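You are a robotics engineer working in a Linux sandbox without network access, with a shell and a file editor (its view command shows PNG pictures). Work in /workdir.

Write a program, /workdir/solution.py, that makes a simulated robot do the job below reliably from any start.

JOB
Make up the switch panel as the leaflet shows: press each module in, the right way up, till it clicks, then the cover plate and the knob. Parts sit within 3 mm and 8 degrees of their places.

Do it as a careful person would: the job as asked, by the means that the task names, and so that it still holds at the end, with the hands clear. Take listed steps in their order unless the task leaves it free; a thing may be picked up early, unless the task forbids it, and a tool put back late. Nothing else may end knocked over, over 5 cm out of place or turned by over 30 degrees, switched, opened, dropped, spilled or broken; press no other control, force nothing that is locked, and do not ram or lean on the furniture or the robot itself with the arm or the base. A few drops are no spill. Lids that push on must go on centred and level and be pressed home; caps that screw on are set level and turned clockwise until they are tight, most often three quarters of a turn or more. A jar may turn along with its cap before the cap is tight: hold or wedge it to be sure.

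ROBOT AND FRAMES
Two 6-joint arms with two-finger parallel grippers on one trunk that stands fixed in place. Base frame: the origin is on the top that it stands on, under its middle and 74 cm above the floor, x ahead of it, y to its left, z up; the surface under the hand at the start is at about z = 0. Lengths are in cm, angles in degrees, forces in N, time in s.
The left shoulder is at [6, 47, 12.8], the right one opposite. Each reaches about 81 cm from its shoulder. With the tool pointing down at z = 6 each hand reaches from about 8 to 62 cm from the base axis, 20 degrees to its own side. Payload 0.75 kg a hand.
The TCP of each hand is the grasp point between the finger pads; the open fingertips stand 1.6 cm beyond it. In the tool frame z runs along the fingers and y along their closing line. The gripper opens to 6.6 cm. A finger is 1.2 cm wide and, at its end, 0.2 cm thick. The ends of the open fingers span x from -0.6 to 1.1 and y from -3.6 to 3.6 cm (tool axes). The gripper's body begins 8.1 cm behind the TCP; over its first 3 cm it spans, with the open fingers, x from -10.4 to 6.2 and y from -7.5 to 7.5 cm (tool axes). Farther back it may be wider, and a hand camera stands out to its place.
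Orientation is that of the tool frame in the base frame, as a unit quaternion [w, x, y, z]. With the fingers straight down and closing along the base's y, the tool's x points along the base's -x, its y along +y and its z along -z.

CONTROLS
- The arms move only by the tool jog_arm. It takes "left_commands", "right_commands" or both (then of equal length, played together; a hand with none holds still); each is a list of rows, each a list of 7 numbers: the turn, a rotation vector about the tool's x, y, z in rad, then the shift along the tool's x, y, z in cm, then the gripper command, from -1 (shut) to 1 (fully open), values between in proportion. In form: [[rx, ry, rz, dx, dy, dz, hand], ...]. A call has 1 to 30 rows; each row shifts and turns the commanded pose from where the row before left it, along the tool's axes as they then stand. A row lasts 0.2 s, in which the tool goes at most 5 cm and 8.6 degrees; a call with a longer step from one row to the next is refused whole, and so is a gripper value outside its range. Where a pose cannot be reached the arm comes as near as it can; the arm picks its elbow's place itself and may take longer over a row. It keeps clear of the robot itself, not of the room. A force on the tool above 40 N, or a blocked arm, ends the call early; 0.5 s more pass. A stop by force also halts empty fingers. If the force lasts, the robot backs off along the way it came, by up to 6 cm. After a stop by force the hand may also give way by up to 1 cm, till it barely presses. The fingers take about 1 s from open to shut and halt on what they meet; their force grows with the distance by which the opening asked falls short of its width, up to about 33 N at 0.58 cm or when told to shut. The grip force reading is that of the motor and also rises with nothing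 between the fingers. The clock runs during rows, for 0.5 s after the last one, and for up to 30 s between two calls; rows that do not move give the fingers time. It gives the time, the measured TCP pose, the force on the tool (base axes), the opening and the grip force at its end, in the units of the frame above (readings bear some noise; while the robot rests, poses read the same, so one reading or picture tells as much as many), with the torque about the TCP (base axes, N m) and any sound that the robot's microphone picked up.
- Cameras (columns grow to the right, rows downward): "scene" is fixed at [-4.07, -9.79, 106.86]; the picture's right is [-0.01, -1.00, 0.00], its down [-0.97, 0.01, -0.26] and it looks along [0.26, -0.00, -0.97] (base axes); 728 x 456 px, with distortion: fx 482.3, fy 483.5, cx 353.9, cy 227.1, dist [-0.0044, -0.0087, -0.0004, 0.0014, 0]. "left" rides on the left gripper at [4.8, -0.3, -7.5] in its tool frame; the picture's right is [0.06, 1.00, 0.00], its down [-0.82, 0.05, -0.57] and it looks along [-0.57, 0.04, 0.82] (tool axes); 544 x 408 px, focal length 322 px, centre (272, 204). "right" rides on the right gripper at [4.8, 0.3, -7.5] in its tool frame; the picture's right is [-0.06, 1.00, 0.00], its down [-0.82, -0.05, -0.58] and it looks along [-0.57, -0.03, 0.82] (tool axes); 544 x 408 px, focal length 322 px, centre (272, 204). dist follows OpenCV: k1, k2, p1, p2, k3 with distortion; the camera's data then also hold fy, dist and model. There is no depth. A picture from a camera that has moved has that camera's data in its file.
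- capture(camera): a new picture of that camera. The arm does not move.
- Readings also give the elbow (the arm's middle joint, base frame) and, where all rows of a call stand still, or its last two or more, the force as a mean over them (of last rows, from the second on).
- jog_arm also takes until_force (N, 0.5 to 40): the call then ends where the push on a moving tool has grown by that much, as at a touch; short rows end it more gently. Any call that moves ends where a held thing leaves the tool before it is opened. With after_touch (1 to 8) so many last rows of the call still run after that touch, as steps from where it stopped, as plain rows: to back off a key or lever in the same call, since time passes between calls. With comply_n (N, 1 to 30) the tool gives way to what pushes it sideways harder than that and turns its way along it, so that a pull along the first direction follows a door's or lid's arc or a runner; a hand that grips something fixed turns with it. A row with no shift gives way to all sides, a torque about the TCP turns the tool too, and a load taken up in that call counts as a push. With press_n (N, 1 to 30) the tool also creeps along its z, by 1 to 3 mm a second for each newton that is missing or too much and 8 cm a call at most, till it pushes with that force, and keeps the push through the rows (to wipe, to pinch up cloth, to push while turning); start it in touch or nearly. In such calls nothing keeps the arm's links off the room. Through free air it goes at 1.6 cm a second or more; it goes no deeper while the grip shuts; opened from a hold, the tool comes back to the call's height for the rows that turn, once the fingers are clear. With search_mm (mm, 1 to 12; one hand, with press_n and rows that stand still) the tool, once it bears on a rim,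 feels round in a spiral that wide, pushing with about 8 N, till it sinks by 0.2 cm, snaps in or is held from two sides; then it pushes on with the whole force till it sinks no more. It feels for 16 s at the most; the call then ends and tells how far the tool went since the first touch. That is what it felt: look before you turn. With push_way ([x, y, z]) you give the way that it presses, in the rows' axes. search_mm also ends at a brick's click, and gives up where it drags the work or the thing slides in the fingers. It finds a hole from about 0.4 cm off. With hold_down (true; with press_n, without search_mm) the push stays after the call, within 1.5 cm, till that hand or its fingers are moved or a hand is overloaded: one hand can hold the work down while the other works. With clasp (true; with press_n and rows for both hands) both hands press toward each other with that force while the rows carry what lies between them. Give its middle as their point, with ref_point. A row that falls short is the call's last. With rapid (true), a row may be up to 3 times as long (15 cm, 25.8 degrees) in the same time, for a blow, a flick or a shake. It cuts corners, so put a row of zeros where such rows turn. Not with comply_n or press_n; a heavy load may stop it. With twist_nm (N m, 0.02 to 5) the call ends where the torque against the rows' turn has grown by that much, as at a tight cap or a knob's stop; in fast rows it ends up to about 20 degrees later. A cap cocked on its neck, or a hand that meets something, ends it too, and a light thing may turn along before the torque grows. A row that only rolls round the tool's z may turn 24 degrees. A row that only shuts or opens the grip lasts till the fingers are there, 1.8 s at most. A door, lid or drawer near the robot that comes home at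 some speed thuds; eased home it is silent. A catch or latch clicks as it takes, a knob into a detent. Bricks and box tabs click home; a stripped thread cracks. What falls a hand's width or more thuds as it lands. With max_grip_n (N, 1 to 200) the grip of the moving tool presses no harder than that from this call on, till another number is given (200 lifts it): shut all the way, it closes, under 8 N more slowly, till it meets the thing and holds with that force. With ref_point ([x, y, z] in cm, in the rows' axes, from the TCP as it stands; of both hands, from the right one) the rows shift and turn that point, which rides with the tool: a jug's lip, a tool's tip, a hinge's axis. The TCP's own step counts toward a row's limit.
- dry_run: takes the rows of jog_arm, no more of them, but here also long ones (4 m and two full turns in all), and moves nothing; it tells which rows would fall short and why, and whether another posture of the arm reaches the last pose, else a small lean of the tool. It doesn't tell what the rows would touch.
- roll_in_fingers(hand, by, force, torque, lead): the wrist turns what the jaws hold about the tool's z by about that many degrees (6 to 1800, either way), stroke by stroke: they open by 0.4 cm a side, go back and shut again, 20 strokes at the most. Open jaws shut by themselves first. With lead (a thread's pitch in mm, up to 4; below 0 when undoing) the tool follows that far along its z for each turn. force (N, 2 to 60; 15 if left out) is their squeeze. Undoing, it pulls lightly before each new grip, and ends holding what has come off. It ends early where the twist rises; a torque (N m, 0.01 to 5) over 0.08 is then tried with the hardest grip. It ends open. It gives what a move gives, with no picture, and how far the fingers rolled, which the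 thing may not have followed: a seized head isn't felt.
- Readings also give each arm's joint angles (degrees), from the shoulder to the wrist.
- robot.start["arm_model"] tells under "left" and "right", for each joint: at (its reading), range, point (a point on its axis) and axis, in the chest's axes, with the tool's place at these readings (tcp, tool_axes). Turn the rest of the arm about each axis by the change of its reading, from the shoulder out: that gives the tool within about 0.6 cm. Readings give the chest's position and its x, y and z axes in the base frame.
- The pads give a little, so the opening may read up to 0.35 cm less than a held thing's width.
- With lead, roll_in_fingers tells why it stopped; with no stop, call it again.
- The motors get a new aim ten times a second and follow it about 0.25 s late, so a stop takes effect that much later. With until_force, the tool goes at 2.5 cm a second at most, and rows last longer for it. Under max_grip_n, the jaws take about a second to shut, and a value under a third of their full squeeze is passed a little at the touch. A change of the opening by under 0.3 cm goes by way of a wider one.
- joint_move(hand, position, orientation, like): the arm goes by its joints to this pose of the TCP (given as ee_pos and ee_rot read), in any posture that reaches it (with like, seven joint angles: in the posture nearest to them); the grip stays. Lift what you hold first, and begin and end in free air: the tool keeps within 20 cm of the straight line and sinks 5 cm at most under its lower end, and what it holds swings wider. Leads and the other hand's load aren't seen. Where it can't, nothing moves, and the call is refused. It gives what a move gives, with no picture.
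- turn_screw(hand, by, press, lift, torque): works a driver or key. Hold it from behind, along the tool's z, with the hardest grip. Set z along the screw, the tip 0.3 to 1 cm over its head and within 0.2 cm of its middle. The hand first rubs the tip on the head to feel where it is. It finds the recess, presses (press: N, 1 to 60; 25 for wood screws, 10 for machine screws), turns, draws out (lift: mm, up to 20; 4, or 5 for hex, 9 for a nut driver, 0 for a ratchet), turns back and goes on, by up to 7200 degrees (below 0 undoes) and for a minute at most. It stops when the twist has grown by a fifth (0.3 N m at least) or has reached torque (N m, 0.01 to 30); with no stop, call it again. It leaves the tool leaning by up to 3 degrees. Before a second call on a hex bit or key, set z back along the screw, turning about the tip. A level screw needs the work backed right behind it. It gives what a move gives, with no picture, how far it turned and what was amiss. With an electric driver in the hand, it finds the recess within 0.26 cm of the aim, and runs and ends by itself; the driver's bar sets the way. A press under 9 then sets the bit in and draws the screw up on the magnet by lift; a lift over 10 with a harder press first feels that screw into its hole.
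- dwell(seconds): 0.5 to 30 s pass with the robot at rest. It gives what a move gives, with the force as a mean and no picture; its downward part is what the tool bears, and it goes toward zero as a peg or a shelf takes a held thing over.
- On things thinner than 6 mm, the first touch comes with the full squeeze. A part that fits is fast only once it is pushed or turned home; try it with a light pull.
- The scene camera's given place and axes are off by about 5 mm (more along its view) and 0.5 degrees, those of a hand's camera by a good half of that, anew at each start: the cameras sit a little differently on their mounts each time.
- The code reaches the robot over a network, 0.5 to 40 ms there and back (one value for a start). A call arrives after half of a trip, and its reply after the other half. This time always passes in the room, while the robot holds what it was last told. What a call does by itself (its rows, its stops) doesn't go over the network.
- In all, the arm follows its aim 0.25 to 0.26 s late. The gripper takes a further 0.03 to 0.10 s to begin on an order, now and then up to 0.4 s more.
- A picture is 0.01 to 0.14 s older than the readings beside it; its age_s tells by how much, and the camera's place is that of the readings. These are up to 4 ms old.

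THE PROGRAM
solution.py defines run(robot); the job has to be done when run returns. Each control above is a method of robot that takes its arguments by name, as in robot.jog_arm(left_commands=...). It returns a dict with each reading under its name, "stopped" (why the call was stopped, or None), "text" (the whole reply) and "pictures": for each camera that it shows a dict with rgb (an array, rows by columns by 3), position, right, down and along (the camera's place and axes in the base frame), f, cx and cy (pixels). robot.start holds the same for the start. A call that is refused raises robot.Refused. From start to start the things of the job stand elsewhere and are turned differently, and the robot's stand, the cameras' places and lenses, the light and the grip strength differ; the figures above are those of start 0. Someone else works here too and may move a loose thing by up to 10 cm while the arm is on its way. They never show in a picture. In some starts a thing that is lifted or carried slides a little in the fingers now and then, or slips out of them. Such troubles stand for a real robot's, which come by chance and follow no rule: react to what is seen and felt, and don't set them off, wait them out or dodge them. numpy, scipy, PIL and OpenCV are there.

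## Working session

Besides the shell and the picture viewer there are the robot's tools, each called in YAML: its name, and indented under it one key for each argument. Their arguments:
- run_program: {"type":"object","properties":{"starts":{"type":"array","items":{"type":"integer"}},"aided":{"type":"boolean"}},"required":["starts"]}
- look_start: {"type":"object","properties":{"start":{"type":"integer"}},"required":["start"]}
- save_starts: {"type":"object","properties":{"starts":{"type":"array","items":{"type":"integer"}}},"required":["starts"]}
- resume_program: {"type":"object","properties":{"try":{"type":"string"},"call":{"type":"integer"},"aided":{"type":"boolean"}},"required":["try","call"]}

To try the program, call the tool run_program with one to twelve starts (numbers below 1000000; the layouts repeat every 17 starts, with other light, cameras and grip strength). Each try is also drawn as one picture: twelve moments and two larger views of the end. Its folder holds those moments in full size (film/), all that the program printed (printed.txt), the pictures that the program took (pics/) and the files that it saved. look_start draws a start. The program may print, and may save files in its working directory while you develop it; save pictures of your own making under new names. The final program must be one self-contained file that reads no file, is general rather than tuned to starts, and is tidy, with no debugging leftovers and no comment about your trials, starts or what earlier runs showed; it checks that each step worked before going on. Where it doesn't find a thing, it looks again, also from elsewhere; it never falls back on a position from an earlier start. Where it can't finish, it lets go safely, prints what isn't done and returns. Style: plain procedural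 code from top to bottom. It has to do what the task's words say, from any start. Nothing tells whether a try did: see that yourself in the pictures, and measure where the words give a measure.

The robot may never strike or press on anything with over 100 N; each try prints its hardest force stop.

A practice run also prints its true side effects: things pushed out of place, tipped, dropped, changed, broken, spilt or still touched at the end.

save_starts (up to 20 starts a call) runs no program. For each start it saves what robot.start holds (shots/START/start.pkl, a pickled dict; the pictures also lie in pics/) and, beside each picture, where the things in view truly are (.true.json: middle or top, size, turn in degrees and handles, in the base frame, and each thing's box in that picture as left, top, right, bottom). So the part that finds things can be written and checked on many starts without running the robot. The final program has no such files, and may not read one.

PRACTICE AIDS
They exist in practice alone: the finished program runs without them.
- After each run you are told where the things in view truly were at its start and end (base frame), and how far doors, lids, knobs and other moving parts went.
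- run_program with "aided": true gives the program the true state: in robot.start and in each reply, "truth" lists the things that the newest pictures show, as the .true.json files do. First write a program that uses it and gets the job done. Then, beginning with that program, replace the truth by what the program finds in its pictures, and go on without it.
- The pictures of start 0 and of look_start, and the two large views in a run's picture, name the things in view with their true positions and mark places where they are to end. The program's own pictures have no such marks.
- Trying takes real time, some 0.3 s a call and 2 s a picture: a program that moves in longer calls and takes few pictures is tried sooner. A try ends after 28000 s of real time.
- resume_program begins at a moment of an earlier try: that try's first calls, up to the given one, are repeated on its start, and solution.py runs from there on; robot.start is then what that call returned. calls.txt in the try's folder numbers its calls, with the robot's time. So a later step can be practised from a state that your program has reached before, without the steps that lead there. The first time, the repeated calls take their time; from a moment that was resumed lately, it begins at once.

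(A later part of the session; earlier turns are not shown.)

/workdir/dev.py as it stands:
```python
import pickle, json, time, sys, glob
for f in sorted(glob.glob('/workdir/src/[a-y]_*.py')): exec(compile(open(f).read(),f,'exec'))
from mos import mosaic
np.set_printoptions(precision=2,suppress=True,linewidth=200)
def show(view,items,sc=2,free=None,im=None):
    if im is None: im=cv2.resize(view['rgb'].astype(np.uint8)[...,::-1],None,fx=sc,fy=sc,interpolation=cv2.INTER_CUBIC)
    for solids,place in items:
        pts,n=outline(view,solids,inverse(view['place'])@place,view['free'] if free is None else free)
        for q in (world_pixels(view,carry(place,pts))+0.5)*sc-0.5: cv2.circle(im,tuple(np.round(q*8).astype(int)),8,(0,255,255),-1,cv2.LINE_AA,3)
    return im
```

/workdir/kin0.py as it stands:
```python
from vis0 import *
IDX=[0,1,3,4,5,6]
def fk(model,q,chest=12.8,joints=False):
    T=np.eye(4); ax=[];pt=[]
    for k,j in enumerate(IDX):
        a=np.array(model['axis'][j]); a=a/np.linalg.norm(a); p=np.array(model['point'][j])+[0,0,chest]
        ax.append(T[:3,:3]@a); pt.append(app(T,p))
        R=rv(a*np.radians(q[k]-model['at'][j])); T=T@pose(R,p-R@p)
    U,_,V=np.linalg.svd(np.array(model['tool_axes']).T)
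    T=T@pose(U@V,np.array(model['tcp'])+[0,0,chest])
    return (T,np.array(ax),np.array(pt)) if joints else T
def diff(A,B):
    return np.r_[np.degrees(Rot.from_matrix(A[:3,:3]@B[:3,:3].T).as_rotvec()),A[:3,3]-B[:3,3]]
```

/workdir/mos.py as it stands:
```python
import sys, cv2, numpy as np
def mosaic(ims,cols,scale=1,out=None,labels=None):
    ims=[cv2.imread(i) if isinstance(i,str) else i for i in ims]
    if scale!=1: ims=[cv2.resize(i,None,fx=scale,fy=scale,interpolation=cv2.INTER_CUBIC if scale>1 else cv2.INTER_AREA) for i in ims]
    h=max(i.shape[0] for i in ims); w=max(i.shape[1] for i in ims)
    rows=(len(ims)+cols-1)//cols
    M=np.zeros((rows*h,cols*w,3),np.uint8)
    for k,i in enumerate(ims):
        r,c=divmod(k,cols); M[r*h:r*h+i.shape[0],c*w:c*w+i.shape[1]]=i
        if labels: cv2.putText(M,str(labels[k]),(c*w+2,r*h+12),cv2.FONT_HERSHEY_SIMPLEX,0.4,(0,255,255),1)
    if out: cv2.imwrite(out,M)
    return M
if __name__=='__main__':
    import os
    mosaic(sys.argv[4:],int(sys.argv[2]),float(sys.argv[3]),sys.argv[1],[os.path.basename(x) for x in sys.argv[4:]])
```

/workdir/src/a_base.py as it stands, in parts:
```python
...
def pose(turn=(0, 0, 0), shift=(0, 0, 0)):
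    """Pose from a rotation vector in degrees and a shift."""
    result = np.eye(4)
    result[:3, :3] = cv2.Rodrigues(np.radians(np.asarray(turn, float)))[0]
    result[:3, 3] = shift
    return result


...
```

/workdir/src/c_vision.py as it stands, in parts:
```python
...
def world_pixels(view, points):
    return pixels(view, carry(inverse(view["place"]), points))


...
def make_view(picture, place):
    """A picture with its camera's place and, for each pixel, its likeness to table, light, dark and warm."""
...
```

```bash
cd /workdir && python3 - <<'EOF'
import pickle
for r in ('005_start1','006_start0'):
    L=pickle.load(open(f'runs/{r}/log.pkl','rb')); print(type(L),len(L)); 
    for x in L[:1]+L[10:12]:
        print(type(x),len(x), x[0] if isinstance(x[0],str) else '', [k for k in x[-1].keys()] if isinstance(x[-1],dict) else x)
EOF
sed -i "s/for run,mk in .*/for run in ('007_start0',):/" t10.py; python3 t10.py
```

```text
<class 'list'> 193
<class 'tuple'> 2 start ['stopped', 'text', 'time_s', 'left_ee_pos', 'left_ee_rot', 'left_force', 'left_moment', 'left_width', 'left_grip_force', 'left_joint angles', 'left_elbow', 'right_ee_pos', 'right_ee_rot', 'right_force', 'right_moment', 'right_width', 'right_grip_force', 'right_joint angles', 'right_elbow', 'chest position', 'chest axes', 'pictures', 'arm_model']
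<class 'tuple'> 2 jog ['stopped', 'text', 'time_s', 'left_ee_pos', 'left_ee_rot', 'left_force', 'left_moment', 'left_width', 'left_grip_force', 'left_joint angles', 'left_elbow', 'right_ee_pos', 'right_ee_rot', 'right_force', 'right_moment', 'right_width', 'right_grip_force', 'right_joint angles', 'right_elbow', "right joints allow a turn about the tool's z of", 'chest position', 'chest axes', 'pictures', 'cmd']
<class 'tuple'> 2 jog ['stopped', 'text', 'time_s', 'left_ee_pos', 'left_ee_rot', 'left_force', 'left_moment', 'left_width', 'left_grip_force', 'left_joint angles', 'left_elbow', 'right_ee_pos', 'right_ee_rot', 'right_force', 'right_moment', 'right_width', 'right_grip_force', 'right_joint angles', 'right_elbow', "right joints allow a turn about the tool's z of", 'chest position', 'chest axes', 'pictures', 'cmd']
<class 'tuple'> 3
<class 'list'> 36  [('start', {'stopped': None, 'text': 'time_s: 0.0\nleft_ee_pos: [36.81, 34.11, 23.57]\nleft_ee_rot: [-0.009, 0.002, 1.0, 0.004]\nleft_force: [0.0, -0.5, -0.2]\nleft_moment: [-0.02, 0.01, 0.0]\nleft_width: 6.59\nleft_grip_force: 0.1\nleft_joint angles: [22.8, -4.1, 0.0, 93.4, -0.1, 91.9, 22.6]\nleft_elbow: [9.5, 45.5, 43.21]\nright_ee_pos: [39.5, -47.0, 22.81]\nright_ee_rot: [-0.011, 0.001, 1.0, -0.001]\nright_force: [-0.7, 0.3, -0.3]\nright_moment: [0.03, -0.01, -0.01]\nright_width: 6.59\nright_grip_force: 0.1\nright_joint angles: [0.1, -3.9, 0.0, 94.6, -0.1, 90.5, 0.1]\nright_elbow: [9.9, -47.0, 43.1]\nchest position: [-0.01, 0.02, 12.82]\nchest axes: [[1.0, 0.0, 0.0], [0.0, 1.0, 0.0], [0.0, 0.0, 1.0]]', 'time_s': 0.0, 'left_ee_pos': [36.81, 34.11, 23.57], 'left_ee_rot': [-0.009, 0.002, 1.0, 0.004], 'left_force': [0.0, -0.5, -0.2], 'left_moment': [-0.02, 0.01, 0.0], 'left_width': 6.59, 'left_grip_force': 0.1, 'left_joint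 angles': [22.8, -4.1, 0.0, 93.4, -0.1, 91.9, 22.6], 'left_elbow': [9.5, 45.5, 43.21], 'right_ee_pos': [39.5, -47.0, 22.81], 'right_ee_rot': [-0.011, 0.001, 1.0, -0.001], 'right_force': [-0.7, 0.3, -0.3], 'right_moment': [0.03, -0.01, -0.01], 'right_width': 6.59, 'right_grip_force': 0.1, 'right_joint angles': [0.1, -3.9, 0.0, 94.6, -0.1, 90.5, 0.1], 'right_elbow': [9.9, -47.0, 43.1], 'chest position': [-0.01, 0.02, 12.82], 'chest axes': [[1.0, 0.0, 0.0], [0.0, 1.0, 0.0], [0.0, 0.0, 1.0]], 'truth': [{'name': 'plain rocker module', 'centre': [12.8, 6.0, 1.7], 'size': [2.2, 4.5, 3.5], 'yaw': -96.0, 'tilt': 0, 'foot_top_z': [0.0, 3.5]}, {'name': 'plain rocker module', 'centre': [5.5, -19.1, 1.7], 'size': [2.2, 4.5, 3.5], 'yaw': -83.0, 'tilt': 0, 'foot_top_z': [0.0, 3.5]}, {'name': 'plain rocker module', 'centre': [24.2, 26.2, 1.7], 'size': [2.2, 4.5, 3.5], 'yaw': -166.0, 'tilt': 0, 'foot_top_z': [0.0, 3.5]}, {'name': 'plain rocker module', 'centre': [30.8, 24.4, 1.7], 'size': [2.2, 4.5, 3.5], 'yaw': 125.0, 'tilt': 0, 'foot_top_z': [0.0, 3.5]}, {'name': 'red-lit rocker module', 'centre': [15.8, -27.8, 1.8], 'size': [2.2, 4.5, 3.6], 'yaw': -141.0, 'tilt': 0, 'foot_top_z': [0.0, 3.6]}, {'name': 'blank module', 'centre': [0.8, 13.6, 1.5], 'size': [2.2, 4.5, 3.0], 'yaw': 61.0, 'tilt': 0, 'foot_top_z': [0.0, 3.1]}, {'name': 'fan regulator module', 'centre': [41.1, 9.9, 2.1], 'size': [4.4, 4.5, 4.1], 'yaw': 144.0, 'tilt': 0, 'foot_top_z': [0.0, 4.2]}, {'name': 'black charger module', 'centre': [37.9, 19.7, 1.5], 'size': [2.2, 4.5, 3.0], 'yaw': -89.0, 'tilt': 0, 'foot_top_z': [0.0, 3.1]}, {'name': 'amber lamp module', 'centre': [9.8, -35.3, 1.7], 'size': [2.2, 4.5, 3.4], 'yaw': -10.0, 'tilt': 0, 'foot_top_z': [0.0, 3.5]}, {'name': 'red-lit rocker module', 'centre': [21.4, 14.8, 1.8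], 'size': [2.2, 4.5, 3.6], 'yaw': 73.0, 'tilt': 0, 'foot_top_z': [0.0, 3.6]}, {'name': 'socket module', 'centre': [30.5, 13.8, 1.5], 'size': [4.4, 4.5, 3.0], 'yaw': -171.0, 'tilt': 0, 'foot_top_z': [0.0, 3.1]}, {'name': 'red-lit rocker module', 'centre': [25.0, -41.9, 1.8], 'size': [2.2, 4.5, 3.6], 'yaw': -85.0, 'tilt': 0, 'foot_top_z': [0.0, 3.6]}, {'name': 'socket module', 'centre': [37.9, 27.9, 1.5], 'size': [4.4, 4.5, 3.0], 'yaw': 76.0, 'tilt': 0, 'foot_top_z': [0.0, 3.1]}, {'name': 'grey regulator knob', 'centre': [7.8, 22.0, 0.8], 'size': [2.4, 2.4, 1.6], 'yaw': -98.0, 'tilt': 0, 'foot_top_z': [0.0, 1.6]}, {'name': 'white cover plate', 'centre': [36.8, -27.3, 2.0], 'size': [20.8, 15.6, 0.8], 'yaw': -92.0, 'tilt': 0, 'foot_top_z': [1.6, 2.4]}, {'name': 'beech plate rest', 'centre': [36.8, -27.3, 0.8], 'size': [15.2, 16.0, 1.6], 'yaw': -92.0, 'tilt': 0, 'foot_top_z': [0.0, 1.6]}], 'pictures': {'scene': {'position': array([ -4.07,  -9.79, 106.86]), 'right': array([-0.0059, -1.    ,  0.    ]), 'down': array([-0.9664,  0.0057, -0.2569]), 'along': array([ 0.2569, -0.0015, -0.9664]), 'f': 482.3, 'cx': 353.9, 'cy': 227.1, 'fy': 483.5, 'dist': array([-0.0044, -0.0087, -0.0004,  0.0014,  0.    ]), 'model': 'radial', 'age_s': 0.087, 'rgb': array([[[134, 122, 108],
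        [133, 122, 108],
        [135, 125, 109],
        ...,
        [150, 138, 124],
        [151, 138, 125],
        [150, 138, 124]],

       [[135, 124, 109],
        [135, 123, 109],
        [135, 124, 109],
        ...,
        [150, 138, 125],
        [150, 138, 124],
        [150, 138, 125]],

       [[136, 125, 110],
        [136, 125, 110],
        [136, 124, 110],
        ...,
        [150, 138, 125],
        [150, 138, 125],
        [150, 137, 125]],

       ...,

       [[150, 139, 124],
        [150, 138, 123],
        [150, 138, 124],
        ...,
        [105,  99,  84],
        [107, 101,  86],
        [108, 102,  87]],

       [[151, 139, 125],
        [149, 138, 124],
        [149, 137, 123],
        ...,
        [104,  98,  83],
        [107, 101,  86],
        [109, 102,  87]],

       [[149, 138, 123],
        [149, 137, 123],
        [149, 137, 123],
        ...,
        [106, 100,  85],
        [108, 102,  87],
        [109, 101,  87]]], shape=(456, 728, 3), dtype=uint8)}, 'right': {'position': array([ 35.  , -46.67,  30.42]), 'right': array([ 0.0603,  0.9981, -0.0031]), 'down': array([ 0.8273, -0.0483,  0.5596]), 'along': array([ 0.5584, -0.0363, -0.8287]), 'f': 322.2, 'cx': 272.0, 'cy': 204.0, 'age_s': 0.041, 'rgb': array([[[ 93, 121, 121],
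        [ 86, 116, 116],
        [ 83, 118, 116],
        ...,
        [182, 186, 183],
        [180, 184, 183],
        [178, 183, 182]],

       [[ 90, 123, 122],
        [ 87, 119, 119],
        [ 85, 117, 116],
        ...,
        [180, 184, 181],
        [179, 185, 180],
        [179, 184, 182]],

       [[ 82, 116, 115],
        [ 86, 118, 116],
        [ 85, 118, 115],
        ...,
        [177, 184, 179],
        [179, 185, 180],
        [177, 183, 181]],

       ...,

       [[ 41,  42,  40],
        [ 44,  45,  41],
        [ 42,  42,  40],
        ...,
        [ 20,  23,  20],
        [ 22,  24,  19],
        [ 20,  18,  18]],

       [[ 44,  44,  43],
        [ 41,  41,  39],
        [ 42,  41,  39],
        ...,
        [ 22,  23,  21],
        [ 21,  21,  18],
        [ 20,  17,  15]],

       [[ 50,  44,  48],
        [ 41,  38,  39],
        [ 42,  41,  39],
        ...,
        [ 20,  18,  19],
        [ 19,  16,  17],
        [ 20,  19,  14]]], shape=(408, 544, 3), dtype=uint8)}, 'left': {'position': array([32.23, 33.65, 31.07]), 'right': array([-0.0575,  0.9983,  0.01  ]), 'down': array([0.826, 0.042, 0.562]), 'along': array([ 0.5607,  0.0406, -0.8271]), 'f': 322.2, 'cx': 272.0, 'cy': 204.0, 'age_s': 0.049, 'rgb': array([[[ 88, 114, 118],
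        [ 90, 117, 120],
        [ 92, 120, 124],
        ...,
        [ 74, 107, 110],
        [ 74, 107, 110],
        [ 74, 107, 110]],

       [[ 90, 118, 122],
        [ 92, 119, 123],
        [ 92, 121, 124],
        ...,
        [ 74, 108, 111],
        [ 74, 107, 110],
        [ 74, 107, 110]],

       [[ 90, 118, 122],
        [ 92, 121, 125],
        [ 92, 121, 124],
        ...,
        [ 75, 108, 110],
        [ 74, 107, 110],
        [ 74, 107, 109]],

       ...,

       [[ 20,  21,  19],
        [ 19,  20,  19],
        [ 18,  19,  18],
        ...,
        [ 37,  37,  36],
        [ 36,  36,  36],
        [ 35,  36,  35]],

       [[ 38,  38,  36],
        [ 29,  29,  28],
        [ 19,  19,  18],
        ...,
        [ 36,  37,  35],
        [ 36,  36,  36],
        [ 36,  36,  36]],

       [[ 40,  40,  37],
        [ 38,  38,  36],
        [ 24,  24,  23],
        ...,
        [ 34,  36,  34],
        [ 36,  37,  35],
        [ 36,  36,  35]]], shape=(408, 544, 3), dtype=uint8)}}, 'arm_model': {'left': {'at': [22.77, -4.11, 0.0, 93.4, -0.06, 91.88, 22.56], 'range': [[-175.0, 175.0], [-104.0, 70.0], [0.0, 0.0], [2.0, 178.0], [-175.0, 175.0], [-105.0, 126.0], [-175.0, 175.0]], 'point': [[6.0, 47.0, -4.8], [6.0, 47.0, 0.0], [6.0, 47.0, 0.0], [9.5, 45.53, 30.35], [27.94, 37.79, 30.6], [37.16, 33.92, 30.73], [36.96, 34.02, 20.25]], 'axis': [[0.0, 0.0, -1.0], [0.387, 0.9221, 0.0], [0.0, 0.0, 0.0], [0.387, 0.9221, 0.0], [-0.922, 0.387, -0.0124], [0.387, 0.9221, 0.0011], [0.0184, -0.0089, 0.9998]], 'slides': [False, False, False, False, False, False, False], 'tcp': [36.8, 34.1, 10.76], 'tool_axes': [[-0.9998, 0.0026, 0.0176], [0.0028, 1.0, 0.0089], [-0.0176, 0.0089, -0.9998]]}, 'right': {'at': [0.09, -3.85, 0.0, 94.58, -0.11, 90.49, 0.1], 'range': [[-175.0, 175.0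], [-104.0, 70.0], [0.0, 0.0], [2.0, 178.0], [-175.0, 175.0], [-105.0, 126.0], [-175.0, 175.0]], 'point': [[6.0, -47.0, -4.8], [6.0, -47.0, 0.0], [6.0, -47.0, 0.0], [9.93, -46.99, 30.34], [29.93, -46.96, 30.08], [39.92, -46.95, 29.96], [39.7, -46.97, 19.48]], 'axis': [[0.0, 0.0, 1.0], [-0.0016, 1.0, 0.0], [0.0, 0.0, 0.0], [-0.0016, 1.0, 0.0], [0.9999, 0.0016, -0.0127], [-0.0016, 1.0, -0.0019], [-0.0212, -0.0019, -0.9998]], 'slides': [False, False, False, False, False, False, False], 'tcp': [39.51, -46.98, 9.99], 'tool_axes': [[-0.9998, 0.0011, 0.0204], [0.001, 1.0, -0.0019], [-0.0204, -0.0019, -0.9998]]}}}), ('jog', {'stopped': None, 'text': "time_s: 1.9\nleft_ee_pos: [31.68, 47.96, 26.52]\nleft_ee_rot: [0.01, -0.001, 1.0, -0.002]\nleft_force: [3.9, -0.1, 2.5]\nleft_moment: [0.03, -0.09, 0.09]\nleft_width: 6.59\nleft_grip_force: 0.0\nleft_joint angles: [-2.3, -19.7, 0.0, 103.1, 0.2, 95.4, -2.2]\nleft_elbow: [1.49, 46.81, 43.11]\nright_ee_pos: [39.5, -47.0, 22.81]\nright_ee_rot: [-0.011, 0.001, 1.0, -0.001]\nright_force: [0.1, -1.1, -0.9]\nright_moment: [0.02, -0.04, -0.02]\nright_width: 6.59\nright_grip_force: 0.1\nright_joint angles: [0.1, -3.8, 0.0, 94.6, -0.1, 90.5, 0.1]\nright_elbow: [9.9, -47.0, 43.1]\nleft joints allow a turn about the tool's z of: [170.0, -170.0]\nchest position: [-0.01, 0.02, 12.82]\nchest axes: [[1.0, 0.0, 0.0], [0.0, 1.0, 0.0], [0.0, 0.0, 1.0]]", 'time_s': 1.9, 'left_ee_pos': [31.68, 47.96, 26.52], 'left_ee_rot': [0.01, -0.001, 1.0, -0.002], 'left_force': [3.9, -0.1, 2.5], 'left_moment': [0.03, -0.09, 0.09], 'left_width': 6.59, 'left_grip_force': 0.0, 'left_joint angles': [-2.3, -19.7, 0.0, 103.1, 0.2, 95.4, -2.2], 'left_elbow': [1.49, 46.81, 43.11], 'right_ee_pos': [39.5, -47.0, 22.81], 'right_ee_rot': [-0.011, 0.001, 1.0, -0.001], 'right_force':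 [0.1, -1.1, -0.9], 'right_moment': [0.02, -0.04, -0.02], 'right_width': 6.59, 'right_grip_force': 0.1, 'right_joint angles': [0.1, -3.8, 0.0, 94.6, -0.1, 90.5, 0.1], 'right_elbow': [9.9, -47.0, 43.1], "left joints allow a turn about the tool's z of": [170.0, -170.0], 'chest position': [-0.01, 0.02, 12.82], 'chest axes': [[1.0, 0.0, 0.0], [0.0, 1.0, 0.0], [0.0, 0.0, 1.0]], 'truth': [{'name': 'plain rocker module', 'centre': [12.8, 6.0, 1.7], 'size': [2.2, 4.5, 3.5], 'yaw': -96.0, 'tilt': 0, 'foot_top_z': [0.0, 3.5]}, {'name': 'plain rocker module', 'centre': [5.5, -19.1, 1.7], 'size': [2.2, 4.5, 3.5], 'yaw': -83.0, 'tilt': 0, 'foot_top_z': [0.0, 3.5]}, {'name': 'plain rocker module', 'centre': [24.2, 26.2, 1.7], 'size': [2.2, 4.5, 3.5], 'yaw': -166.0, 'tilt': 0, 'foot_top_z': [0.0, 3.5]}, {'name': 'plain rocker module', 'centre': [30.8, 24.4, 1.7], 'size': [2.2, 4.5, 3.5], 'yaw': 125.0, 'tilt': 0, 'foot_top_z': [0.0, 3.5]}, {'name': 'red-lit rocker module', 'centre': [15.8, -27.8, 1.8], 'size': [2.2, 4.5, 3.6], 'yaw': -141.0, 'tilt': 0, 'foot_top_z': [0.0, 3.6]}, {'name': 'blank module', 'centre': [0.8, 13.6, 1.5], 'size': [2.2, 4.5, 3.0], 'yaw': 61.0, 'tilt': 0, 'foot_top_z': [0.0, 3.1]}, {'name': 'fan regulator module', 'centre': [41.1, 9.9, 2.1], 'size': [4.4, 4.5, 4.1], 'yaw': 144.0, 'tilt': 0, 'foot_top_z': [0.0, 4.2]}, {'name': 'black charger module', 'centre': [37.9, 19.7, 1.5], 'size': [2.2, 4.5, 3.0], 'yaw': -89.0, 'tilt': 0, 'foot_top_z': [0.0, 3.1]}, {'name': 'amber lamp module', 'centre': [9.8, -35.3, 1.7], 'size': [2.2, 4.5, 3.4], 'yaw': -10.0, 'tilt': 0, 'foot_top_z': [0.0, 3.5]}, {'name': 'red-lit rocker module', 'centre': [21.4, 14.8, 1.8], 'size': [2.2, 4.5, 3.6], 'yaw': 73.0, 'tilt': 0, 'foot_top_z': [0.0, 3.6]}, {'name': 'socket module', 'centre': [30.5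, 13.8, 1.5], 'size': [4.4, 4.5, 3.0], 'yaw': -171.0, 'tilt': 0, 'foot_top_z': [0.0, 3.1]}, {'name': 'red-lit rocker module', 'centre': [25.0, -41.9, 1.8], 'size': [2.2, 4.5, 3.6], 'yaw': -85.0, 'tilt': 0, 'foot_top_z': [0.0, 3.6]}, {'name': 'socket module', 'centre': [37.9, 27.9, 1.5], 'size': [4.4, 4.5, 3.0], 'yaw': 76.0, 'tilt': 0, 'foot_top_z': [0.0, 3.1]}, {'name': 'grey regulator knob', 'centre': [7.8, 22.0, 0.8], 'size': [2.4, 2.4, 1.6], 'yaw': -98.0, 'tilt': 0, 'foot_top_z': [0.0, 1.6]}, {'name': 'white cover plate', 'centre': [36.8, -27.3, 2.0], 'size': [20.8, 15.6, 0.8], 'yaw': -92.0, 'tilt': 0, 'foot_top_z': [1.6, 2.4]}, {'name': 'beech plate rest', 'centre': [36.8, -27.3, 0.8], 'size': [15.2, 16.0, 1.6], 'yaw': -92.0, 'tilt': 0, 'foot_top_z': [0.0, 1.6]}], 'pictures': {}, 'cmd': array([[-9.99808626e-01,  2.13637366e-03,  1.94459877e-02,
         3.16021799e+01],
       [ 2.14505107e-03,  9.99997609e-01,  4.25383988e-04,
         4.81236349e+01],
       [-1.94450324e-02,  4.67015218e-04, -9.99810818e-01,
         2.66004844e+01],
       [ 0.00000000e+00,  0.00000000e+00,  0.00000000e+00,
         1.00000000e+00]]), 'hand': 'left', 'kw': {}}), ('jog', {'stopped': None, 'text': "time_s: 3.5\nleft_ee_pos: [31.66, 47.96, 26.51]\nleft_ee_rot: [0.01, -0.001, 1.0, -0.002]\nleft_force: [3.5, -0.1, 1.7]\nleft_moment: [0.02, -0.07, 0.08]\nleft_width: 6.59\nleft_grip_force: 0.0\nleft_joint angles: [-2.3, -19.7, 0.0, 103.2, 0.2, 95.4, -2.2]\nleft_elbow: [1.49, 46.81, 43.11]\nright_ee_pos: [31.9, -48.09, 26.68]\nright_ee_rot: [0.01, -0.002, 1.0, -0.002]\nright_force: [4.5, -0.1, 2.2]\nright_moment: [-0.01, -0.03, -0.02]\nright_width: 6.59\nright_grip_force: 0.2\nright_joint angles: [-2.3, -19.3, 0.0, 102.4, -0.1, 95.7, -2.6]\nright_elbow: [1.69, -46.8, 43.11]\nright joints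 allow a turn about the tool's z of: [170.0, -170.0]\nchest position: [-0.01, 0.02, 12.82]\nchest axes: [[1.0, 0.0, 0.0], [0.0, 1.0, 0.0], [0.0, 0.0, 1.0]]", 'time_s': 3.5, 'left_ee_pos': [31.66, 47.96, 26.51], 'left_ee_rot': [0.01, -0.001, 1.0, -0.002], 'left_force': [3.5, -0.1, 1.7], 'left_moment': [0.02, -0.07, 0.08], 'left_width': 6.59, 'left_grip_force': 0.0, 'left_joint angles': [-2.3, -19.7, 0.0, 103.2, 0.2, 95.4, -2.2], 'left_elbow': [1.49, 46.81, 43.11], 'right_ee_pos': [31.9, -48.09, 26.68], 'right_ee_rot': [0.01, -0.002, 1.0, -0.002], 'right_force': [4.5, -0.1, 2.2], 'right_moment': [-0.01, -0.03, -0.02], 'right_width': 6.59, 'right_grip_force': 0.2, 'right_joint angles': [-2.3, -19.3, 0.0, 102.4, -0.1, 95.7, -2.6], 'right_elbow': [1.69, -46.8, 43.11], "right joints allow a turn about the tool's z of": [170.0, -170.0], 'chest position': [-0.01, 0.02, 12.82], 'chest axes': [[1.0, 0.0, 0.0], [0.0, 1.0, 0.0], [0.0, 0.0, 1.0]], 'truth': [{'name': 'plain rocker module', 'centre': [12.8, 6.0, 1.7], 'size': [2.2, 4.5, 3.5], 'yaw': -96.0, 'tilt': 0, 'foot_top_z': [0.0, 3.5]}, {'name': 'plain rocker module', 'centre': [5.5, -19.1, 1.7], 'size': [2.2, 4.5, 3.5], 'yaw': -83.0, 'tilt': 0, 'foot_top_z': [0.0, 3.5]}, {'name': 'plain rocker module', 'centre': [24.2, 26.2, 1.7], 'size': [2.2, 4.5, 3.5], 'yaw': -166.0, 'tilt': 0, 'foot_top_z': [0.0, 3.5]}, {'name': 'plain rocker module', 'centre': [30.8, 24.4, 1.7], 'size': [2.2, 4.5, 3.5], 'yaw': 125.0, 'tilt': 0, 'foot_top_z': [0.0, 3.5]}, {'name': 'red-lit rocker module', 'centre': [15.8, -27.8, 1.8], 'size': [2.2, 4.5, 3.6], 'yaw': -141.0, 'tilt': 0, 'foot_top_z': [0.0, 3.6]}, {'name': 'blank module', 'centre': [0.8, 13.6, 1.5], 'size': [2.2, 4.5, 3.0], 'yaw': 61.0, 'tilt': 0, 'foot_top_z': [0.0, 3.1]}, {'name': 'fan regulator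 module', 'centre': [41.1, 9.9, 2.1], 'size': [4.4, 4.5, 4.1], 'yaw': 144.0, 'tilt': 0, 'foot_top_z': [0.0, 4.2]}, {'name': 'black charger module', 'centre': [37.9, 19.7, 1.5], 'size': [2.2, 4.5, 3.0], 'yaw': -89.0, 'tilt': 0, 'foot_top_z': [0.0, 3.1]}, {'name': 'amber lamp module', 'centre': [9.8, -35.3, 1.7], 'size': [2.2, 4.5, 3.4], 'yaw': -10.0, 'tilt': 0, 'foot_top_z': [0.0, 3.5]}, {'name': 'red-lit rocker module', 'centre': [21.4, 14.8, 1.8], 'size': [2.2, 4.5, 3.6], 'yaw': 73.0, 'tilt': 0, 'foot_top_z': [0.0, 3.6]}, {'name': 'socket module', 'centre': [30.5, 13.8, 1.5], 'size': [4.4, 4.5, 3.0], 'yaw': -171.0, 'tilt': 0, 'foot_top_z': [0.0, 3.1]}, {'name': 'red-lit rocker module', 'centre': [25.0, -41.9, 1.8], 'size': [2.2, 4.5, 3.6], 'yaw': -85.0, 'tilt': 0, 'foot_top_z': [0.0, 3.6]}, {'name': 'socket module', 'centre': [37.9, 27.9, 1.5], 'size': [4.4, 4.5, 3.0], 'yaw': 76.0, 'tilt': 0, 'foot_top_z': [0.0, 3.1]}, {'name': 'grey regulator knob', 'centre': [7.8, 22.0, 0.8], 'size': [2.4, 2.4, 1.6], 'yaw': -98.0, 'tilt': 0, 'foot_top_z': [0.0, 1.6]}, {'name': 'white cover plate', 'centre': [36.8, -27.3, 2.0], 'size': [20.8, 15.6, 0.8], 'yaw': -92.0, 'tilt': 0, 'foot_top_z': [1.6, 2.4]}, {'name': 'beech plate rest', 'centre': [36.8, -27.3, 0.8], 'size': [15.2, 16.0, 1.6], 'yaw': -92.0, 'tilt': 0, 'foot_top_z': [0.0, 1.6]}], 'pictures': {}, 'cmd': array([[-9.99808255e-01, -2.17541904e-03,  1.94607344e-02,
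< truncated lines 158-892 >
..., 4.5, 4.1], 'yaw': 144.0, 'tilt': 0, 'foot_top_z': [0.0, 4.2]}, {'name': 'black charger module', 'centre': [37.9, 19.7, 1.5], 'size': [2.2, 4.5, 3.0], 'yaw': -89.0, 'tilt': 0, 'foot_top_z': [0.0, 3.1]}, {'name': 'amber lamp module', 'centre': [9.8, -35.3, 1.7], 'size': [2.2, 4.5, 3.4], 'yaw': -10.0, 'tilt': 0, 'foot_top_z': [0.0, 3.5]}, {'name': 'red-lit rocker module', 'centre': [21.4, 14.8, 1.8], 'size': [2.2, 4.5, 3.6], 'yaw': 73.0, 'tilt': 0, 'foot_top_z': [0.0, 3.6]}, {'name': 'socket module', 'centre': [30.5, 13.8, 1.5], 'size': [4.4, 4.5, 3.0], 'yaw': -171.0, 'tilt': 0, 'foot_top_z': [0.0, 3.1]}, {'name': 'red-lit rocker module', 'centre': [25.0, -41.9, 1.8], 'size': [2.2, 4.5, 3.6], 'yaw': -85.0, 'tilt': 0, 'foot_top_z': [0.0, 3.6]}, {'name': 'socket module', 'centre': [37.9, 27.9, 1.5], 'size': [4.4, 4.5, 3.0], 'yaw': 76.0, 'tilt': 0, 'foot_top_z': [0.0, 3.1]}, {'name': 'grey regulator knob', 'centre': [7.8, 22.0, 0.8], 'size': [2.4, 2.4, 1.6], 'yaw': -98.0, 'tilt': 0, 'foot_top_z': [0.0, 1.6]}, {'name': 'white cover plate', 'centre': [36.8, -27.3, 2.0], 'size': [20.8, 15.6, 0.8], 'yaw': -92.0, 'tilt': 0, 'foot_top_z': [1.6, 2.4]}, {'name': 'beech plate rest', 'centre': [36.8, -27.3, 0.8], 'size': [15.2, 16.0, 1.6], 'yaw': -92.0, 'tilt': 0, 'foot_top_z': [0.0, 1.6]}], 'pictures': {'left': {'position': array([27.65, 28.54, 11.15]), 'right': array([ 0.7842,  0.6199, -0.0261]), 'down': array([ 0.5283, -0.6453,  0.5518]), 'along': array([ 0.3253, -0.4465, -0.8336]), 'f': 322.2, 'cx': 272.0, 'cy': 204.0, 'age_s': 0.017, 'rgb': array([[[ 89, 117, 121],
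        [ 88, 116, 120],
        [ 87, 116, 120],
        ...,
        [ 42,  63,  63],
        [ 42,  63,  63],
        [ 42,  63,  63]],

       [[ 87, 115, 120],
        [ 88, 115, 120],
        [ 87, 115, 119],
        ...,
        [ 44,  64,  64],
        [ 43,  63,  63],
        [ 43,  64,  63]],

       [[ 88, 116, 121],
        [ 88, 115, 120],
        [ 87, 114, 119],
        ...,
        [ 44,  65,  65],
        [ 43,  64,  64],
        [ 42,  63,  63]],

       ...,

       [[ 28,  30,  29],
        [ 28,  30,  29],
        [ 28,  30,  29],
        ...,
        [ 19,  21,  21],
        [ 19,  21,  21],
        [ 20,  22,  22]],

       [[ 29,  31,  29],
        [ 29,  30,  29],
        [ 26,  28,  27],
        ...,
        [ 19,  20,  21],
        [ 19,  21,  21],
        [ 19,  21,  21]],

       [[ 27,  29,  28],
        [ 29,  31,  30],
        [ 26,  28,  27],
        ...,
        [ 19,  21,  21],
        [ 20,  22,  22],
        [ 20,  23,  22]]], shape=(408, 544, 3), dtype=uint8), 'q': array([ 41.40965046,   7.30866047, 120.19116914,   1.43139796,
        54.46687255, -14.65079818]), 'cam': array([[ 7.84873890e-01,  5.06091559e-01,  3.57553228e-01,
         2.79955723e+01],
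       [ 6.19649691e-01, -6.43529335e-01, -4.49337573e-01,
         2.80309327e+01],
       [ 2.69003852e-03,  5.74231076e-01, -8.18688851e-01,
         1.11822558e+01],
       [ 0.00000000e+00,  0.00000000e+00,  0.00000000e+00,
         1.00000000e+00]]), 'x': array([ 9.68297653e-01,  1.20684874e-04, -1.45020838e-01, -1.53882805e+00,
       -1.85671389e+00,  1.82466272e+00,  1.97030917e-01,  7.80209765e-02,
       -6.10150321e-03,  1.56527740e-01,  1.49771441e-01, -5.08718612e-02])}}}), ('jog', {'stopped': None, 'text': "time_s: 61.0\nleft_ee_pos: [30.46, 24.88, 20.23]\nleft_ee_rot: [-0.01, 0.467, 0.884, -0.01]\nleft_force: [-0.8, -0.3, -4.1]\nleft_moment: [0.01, -0.08, 0.05]\nleft_width: 4.38\nleft_grip_force: 33.1\nleft_joint angles: [41.3, -4.8, 0.0, 100.5, 1.3, 85.1, -14.5]\nleft_elbow: [8.6, 44.7, 43.2]\nright_ee_pos: [32.18, -48.33, 25.53]\nright_ee_rot: [0.026, 0.027, 0.999, 0.019]\nright_force: [0.7, 0.2, 1.0]\nright_moment: [-0.01, 0.0, 0.01]\nright_width: 6.59\nright_grip_force: 0.2\nright_joint angles: [-4.6, -20.1, 0.0, 105.4, 2.2, 91.9, -1.5]\nright_elbow: [1.3, -46.6, 43.0]\nleft joints allow a turn about the tool's z of: [160.0, -190.0]\nchest position: [-0.01, 0.02, 12.82]\nchest axes: [[1.0, 0.0, 0.0], [0.0, 1.0, 0.0], [0.0, 0.0, 1.0]]", 'time_s': 61.0, 'left_ee_pos': [30.46, 24.88, 20.23], 'left_ee_rot': [-0.01, 0.467, 0.884, -0.01], 'left_force': [-0.8, -0.3, -4.1], 'left_moment': [0.01, -0.08, 0.05], 'left_width': 4.38, 'left_grip_force': 33.1, 'left_joint angles': [41.3, -4.8, 0.0, 100.5, 1.3, 85.1, -14.5], 'left_elbow': [8.6, 44.7, 43.2], 'right_ee_pos': [32.18, -48.33, 25.53], 'right_ee_rot': [0.026, 0.027, 0.999, 0.019], 'right_force': [0.7, 0.2, 1.0], 'right_moment': [-0.01, 0.0, 0.01], 'right_width': 6.59, 'right_grip_force': 0.2, 'right_joint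 angles': [-4.6, -20.1, 0.0, 105.4, 2.2, 91.9, -1.5], 'right_elbow': [1.3, -46.6, 43.0], "left joints allow a turn about the tool's z of": [160.0, -190.0], 'chest position': [-0.01, 0.02, 12.82], 'chest axes': [[1.0, 0.0, 0.0], [0.0, 1.0, 0.0], [0.0, 0.0, 1.0]], 'truth': [{'name': 'plain rocker module', 'centre': [12.8, 6.0, 1.7], 'size': [2.2, 4.5, 3.5], 'yaw': -96.0, 'tilt': 0, 'foot_top_z': [0.0, 3.5]}, {'name': 'plain rocker module', 'centre': [5.5, -19.1, 1.7], 'size': [2.2, 4.5, 3.5], 'yaw': -83.0, 'tilt': 0, 'foot_top_z': [0.0, 3.5]}, {'name': 'plain rocker module', 'centre': [24.2, 26.2, 1.7], 'size': [2.2, 4.5, 3.5], 'yaw': -166.0, 'tilt': 0, 'foot_top_z': [0.0, 3.5]}, {'name': 'plain rocker module', 'centre': [30.8, 24.0, 18.4], 'size': [2.2, 4.5, 3.5], 'yaw': 126.0, 'tilt': 1, 'foot_top_z': [16.6, 20.2]}, {'name': 'red-lit rocker module', 'centre': [15.8, -27.8, 1.8], 'size': [2.2, 4.5, 3.6], 'yaw': -141.0, 'tilt': 0, 'foot_top_z': [0.0, 3.6]}, {'name': 'blank module', 'centre': [0.8, 13.6, 1.5], 'size': [2.2, 4.5, 3.0], 'yaw': 61.0, 'tilt': 0, 'foot_top_z': [0.0, 3.1]}, {'name': 'fan regulator module', 'centre': [41.1, 9.9, 2.1], 'size': [4.4, 4.5, 4.1], 'yaw': 144.0, 'tilt': 0, 'foot_top_z': [0.0, 4.2]}, {'name': 'black charger module', 'centre': [37.9, 19.7, 1.5], 'size': [2.2, 4.5, 3.0], 'yaw': -89.0, 'tilt': 0, 'foot_top_z': [0.0, 3.1]}, {'name': 'amber lamp module', 'centre': [9.8, -35.3, 1.7], 'size': [2.2, 4.5, 3.4], 'yaw': -10.0, 'tilt': 0, 'foot_top_z': [0.0, 3.5]}, {'name': 'red-lit rocker module', 'centre': [21.4, 14.8, 1.8], 'size': [2.2, 4.5, 3.6], 'yaw': 73.0, 'tilt': 0, 'foot_top_z': [0.0, 3.6]}, {'name': 'socket module', 'centre': [30.5, 13.8, 1.5], 'size': [4.4, 4.5, 3.0], 'yaw': -171.0, 'tilt': 0, 'foot_top_z': [0.0, 3.1]}, {'name': 'red-lit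 rocker module', 'centre': [25.0, -41.9, 1.8], 'size': [2.2, 4.5, 3.6], 'yaw': -85.0, 'tilt': 0, 'foot_top_z': [0.0, 3.6]}, {'name': 'socket module', 'centre': [37.9, 27.9, 1.5], 'size': [4.4, 4.5, 3.0], 'yaw': 76.0, 'tilt': 0, 'foot_top_z': [0.0, 3.1]}, {'name': 'grey regulator knob', 'centre': [7.8, 22.0, 0.8], 'size': [2.4, 2.4, 1.6], 'yaw': -98.0, 'tilt': 0, 'foot_top_z': [0.0, 1.6]}, {'name': 'white cover plate', 'centre': [36.8, -27.3, 2.0], 'size': [20.8, 15.6, 0.8], 'yaw': -92.0, 'tilt': 0, 'foot_top_z': [1.6, 2.4]}, {'name': 'beech plate rest', 'centre': [36.8, -27.3, 0.8], 'size': [15.2, 16.0, 1.6], 'yaw': -92.0, 'tilt': 0, 'foot_top_z': [0.0, 1.6]}], 'pictures': {}, 'cmd': array([[-5.61634747e-01,  8.27229369e-01, -1.60618290e-02,
         3.04686638e+01],
       [ 8.27289007e-01,  5.61167426e-01, -2.61537465e-02,
         2.48950085e+01],
       [-1.26217719e-02, -2.79766274e-02, -9.99528889e-01,
         2.09808572e+01],
       [ 0.00000000e+00,  0.00000000e+00,  0.00000000e+00,
         1.00000000e+00]]), 'hand': 'left', 'kw': {}}), ('cap', {'stopped': None, 'text': 'taken', 'taken': '', 'truth': [{'name': 'plain rocker module', 'centre': [12.8, 6.0, 1.7], 'size': [2.2, 4.5, 3.5], 'yaw': -96.0, 'tilt': 0, 'foot_top_z': [0.0, 3.5]}, {'name': 'plain rocker module', 'centre': [5.5, -19.1, 1.7], 'size': [2.2, 4.5, 3.5], 'yaw': -83.0, 'tilt': 0, 'foot_top_z': [0.0, 3.5]}, {'name': 'plain rocker module', 'centre': [24.2, 26.2, 1.7], 'size': [2.2, 4.5, 3.5], 'yaw': -166.0, 'tilt': 0, 'foot_top_z': [0.0, 3.5]}, {'name': 'plain rocker module', 'centre': [30.8, 24.0, 18.4], 'size': [2.2, 4.5, 3.5], 'yaw': 126.0, 'tilt': 1, 'foot_top_z': [16.6, 20.2]}, {'name': 'red-lit rocker module', 'centre': [15.8, -27.8, 1.8], 'size': [2.2, 4.5, 3.6], 'yaw': -141.0, 'tilt': 0, 'foot_top_z':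 [0.0, 3.6]}, {'name': 'blank module', 'centre': [0.8, 13.6, 1.5], 'size': [2.2, 4.5, 3.0], 'yaw': 61.0, 'tilt': 0, 'foot_top_z': [0.0, 3.1]}, {'name': 'fan regulator module', 'centre': [41.1, 9.9, 2.1], 'size': [4.4, 4.5, 4.1], 'yaw': 144.0, 'tilt': 0, 'foot_top_z': [0.0, 4.2]}, {'name': 'black charger module', 'centre': [37.9, 19.7, 1.5], 'size': [2.2, 4.5, 3.0], 'yaw': -89.0, 'tilt': 0, 'foot_top_z': [0.0, 3.1]}, {'name': 'amber lamp module', 'centre': [9.8, -35.3, 1.7], 'size': [2.2, 4.5, 3.4], 'yaw': -10.0, 'tilt': 0, 'foot_top_z': [0.0, 3.5]}, {'name': 'red-lit rocker module', 'centre': [21.4, 14.8, 1.8], 'size': [2.2, 4.5, 3.6], 'yaw': 73.0, 'tilt': 0, 'foot_top_z': [0.0, 3.6]}, {'name': 'socket module', 'centre': [30.5, 13.8, 1.5], 'size': [4.4, 4.5, 3.0], 'yaw': -171.0, 'tilt': 0, 'foot_top_z': [0.0, 3.1]}, {'name': 'red-lit rocker module', 'centre': [25.0, -41.9, 1.8], 'size': [2.2, 4.5, 3.6], 'yaw': -85.0, 'tilt': 0, 'foot_top_z': [0.0, 3.6]}, {'name': 'socket module', 'centre': [37.9, 27.9, 1.5], 'size': [4.4, 4.5, 3.0], 'yaw': 76.0, 'tilt': 0, 'foot_top_z': [0.0, 3.1]}, {'name': 'grey regulator knob', 'centre': [7.8, 22.0, 0.8], 'size': [2.4, 2.4, 1.6], 'yaw': -98.0, 'tilt': 0, 'foot_top_z': [0.0, 1.6]}, {'name': 'white cover plate', 'centre': [36.8, -27.3, 2.0], 'size': [20.8, 15.6, 0.8], 'yaw': -92.0, 'tilt': 0, 'foot_top_z': [1.6, 2.4]}, {'name': 'beech plate rest', 'centre': [36.8, -27.3, 0.8], 'size': [15.2, 16.0, 1.6], 'yaw': -92.0, 'tilt': 0, 'foot_top_z': [0.0, 1.6]}], 'pictures': {'left': {'position': array([27.79, 28.65, 27.72]), 'right': array([ 0.7906,  0.612 , -0.024 ]), 'down': array([ 0.5147, -0.6427,  0.5676]), 'along': array([ 0.3319, -0.461 , -0.823 ]), 'f': 322.2, 'cx': 272.0, 'cy': 204.0, 'age_s': 0.033, 'rgb': array([[[ 94, 115, 119],
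        [ 94, 117, 121],
        [ 96, 119, 122],
        ...,
        [ 48,  71,  71],
        [ 49,  72,  72],
        [ 48,  71,  72]],

       [[ 95, 117, 121],
        [ 95, 118, 122],
        [ 95, 118, 122],
        ...,
        [ 48,  72,  72],
        [ 48,  72,  72],
        [ 48,  71,  72]],

       [[ 95, 118, 122],
        [ 94, 117, 122],
        [ 93, 117, 121],
        ...,
        [ 49,  72,  72],
        [ 48,  72,  72],
        [ 48,  71,  71]],

       ...,

       [[ 24,  24,  23],
        [ 25,  26,  25],
        [ 25,  26,  25],
        ...,
        [ 16,  17,  17],
        [ 16,  18,  17],
        [ 17,  19,  18]],

       [[ 24,  25,  23],
        [ 25,  25,  24],
        [ 25,  27,  25],
        ...,
        [ 16,  16,  17],
        [ 16,  17,  17],
        [ 16,  17,  18]],

       [[ 24,  25,  24],
        [ 24,  24,  24],
        [ 24,  24,  23],
        ...,
        [ 14,  15,  15],
        [ 16,  17,  17],
        [ 16,  17,  18]]], shape=(408, 544, 3), dtype=uint8), 'q': array([ 41.15996552,  -4.71604512, 100.43610214,   1.23600063,
        85.16611401, -14.72991883]), 'cam': array([[ 7.82561860e-01,  4.98772212e-01,  3.72589876e-01,
         2.81031784e+01],
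       [ 6.22500510e-01, -6.35996153e-01, -4.56072371e-01,
         2.81725219e+01],
       [ 9.48950262e-03,  5.88842231e-01, -8.08192289e-01,
         2.77823794e+01],
       [ 0.00000000e+00,  0.00000000e+00,  0.00000000e+00,
         1.00000000e+00]]), 'x': array([ 9.68297653e-01,  1.20684874e-04, -1.45020838e-01, -1.53882805e+00,
       -1.85671389e+00,  1.82466272e+00,  1.97030917e-01,  7.80209765e-02,
       -6.10150321e-03,  1.56527740e-01,  1.49771441e-01, -5.08718612e-02])}}})]
```

View /workdir/v/st.png

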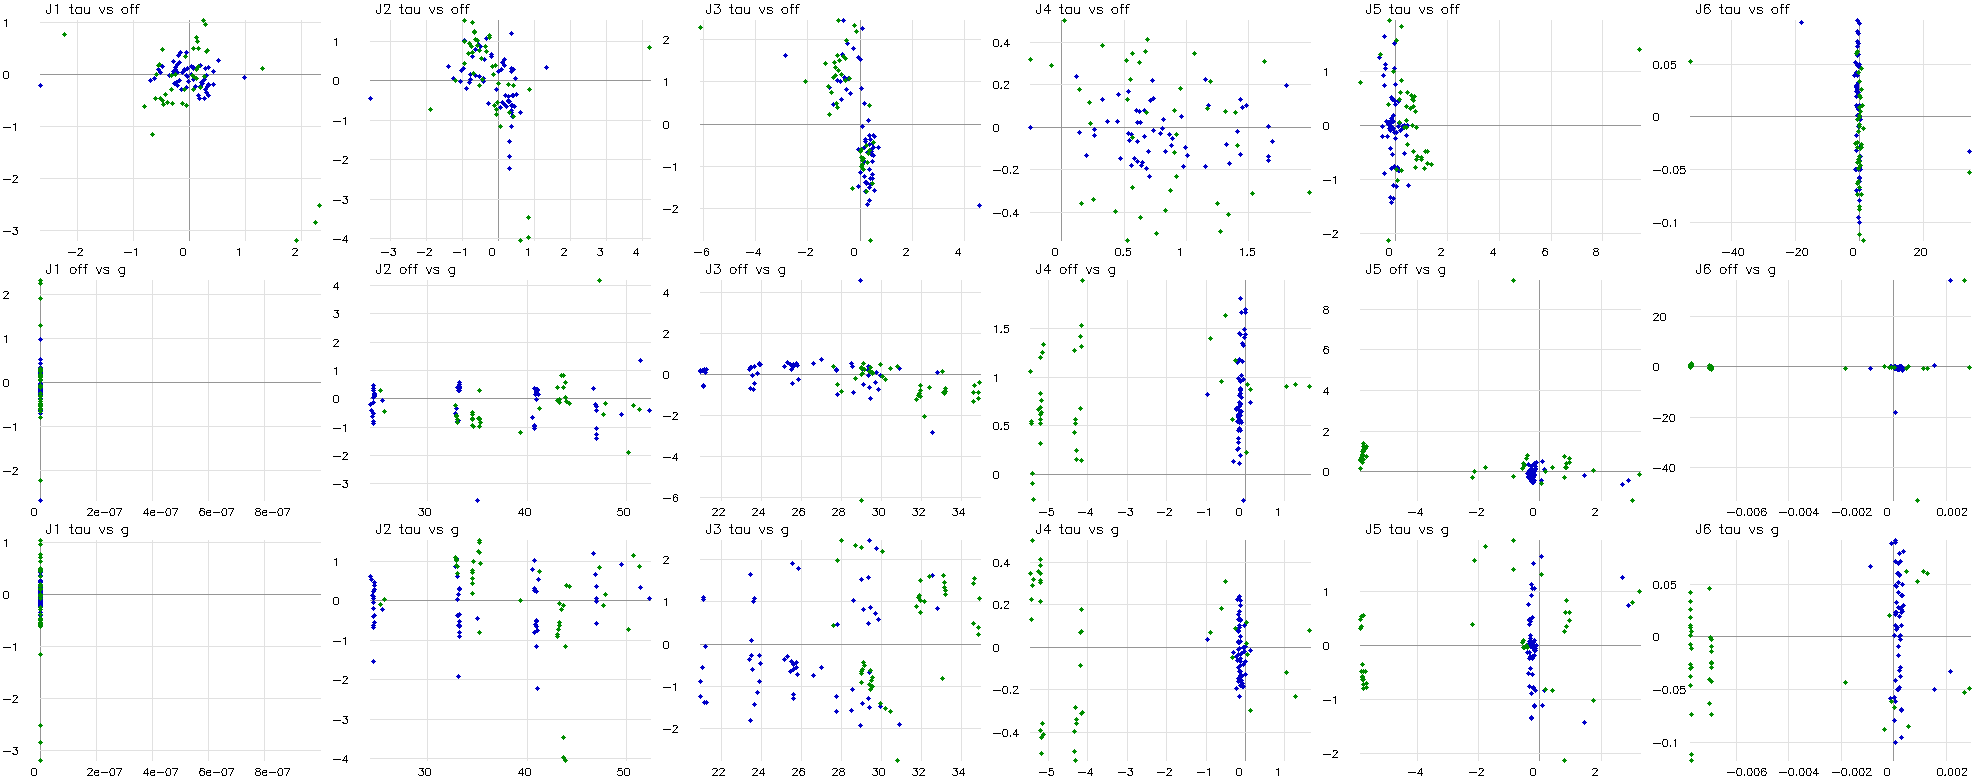

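```bash
cd /workdir && cat > t11.py <<'EOF'
exec(open('dev.py').read())
import kin0
LOG,ARM,W=pickle.load(open('runs/007_start0/log.pkl','rb'))
def fingers(w):
    out=[]
    for s in (-1,1):
        out.append(np.array([(x,s*(w/2+y),z) for z,xs,t in ((1.6,(-0.2,0.75),0.2),(-5,(-2.15,2.7),2.0)) for x in xs for y in (0,t)]))
    return out
ims=[];k=0;P=[]
for tag,r in LOG:
    if tag=='jog': last=r
    if tag=='cap':
        for c,p in r['pictures'].items():
            if c=='scene': continue
            k+=1; a=ARM[c]; x=a['x']; mount=a['X']@pose(x[6:9],x[9:12]); p['mount']=mount; p['w']=last[c+'_width']; p['truth']=r['truth']; p['hand']=c; P.append(p)
pickle.dump(P,open('p007.pkl','wb')); print(len(P),[(i,p['hand'][0],p['w']) for i,p in enumerate(P)])
for i in (1,14,16,17,-7,-8):
    p=P[i]; v=make_view(p,p['mount']); im=p['rgb'][...,::-1].copy(); im=(255*(im/255)**0.6).astype(np.uint8)
    for f in fingers(p['w']): cv2.polylines(im,[cv2.convexHull(world_pixels(v,f).round().astype(np.int32))],True,(0,255,255),1)
    ims.append(im)
mosaic(ims,3,1,'v/a.png')
EOF
python3 t11.py
```

```text
44 [(0, 'r', 6.59), (1, 'r', 6.59), (2, 'r', 6.59), (3, 'r', 6.59), (4, 'r', 6.59), (5, 'r', 6.59), (6, 'r', 6.59), (7, 'r', 6.59), (8, 'l', 6.59), (9, 'l', 6.59), (10, 'l', 6.59), (11, 'l', 5.9), (12, 'l', 5.9), (13, 'l', 5.9), (14, 'l', 4.38), (15, 'l', 4.38), (16, 'l', 4.38), (17, 'r', 6.59), (18, 'r', 6.59), (19, 'l', 4.38), (20, 'r', 6.59), (21, 'r', 6.59), (22, 'l', 5.98), (23, 'l', 5.98), (24, 'l', 5.98), (25, 'l', 4.38), (26, 'l', 4.38), (27, 'l', 4.38), (28, 'r', 6.59), (29, 'r', 6.59), (30, 'l', 4.38), (31, 'r', 6.59), (32, 'r', 6.59), (33, 'l', 5.98), (34, 'l', 5.98), (35, 'l', 5.98), (36, 'l', 2.3), (37, 'l', 2.3), (38, 'l', 2.3), (39, 'r', 6.59), (40, 'r', 6.59), (41, 'l',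 2.3), (42, 'r', 6.59), (43, 'r', 6.59)]
```

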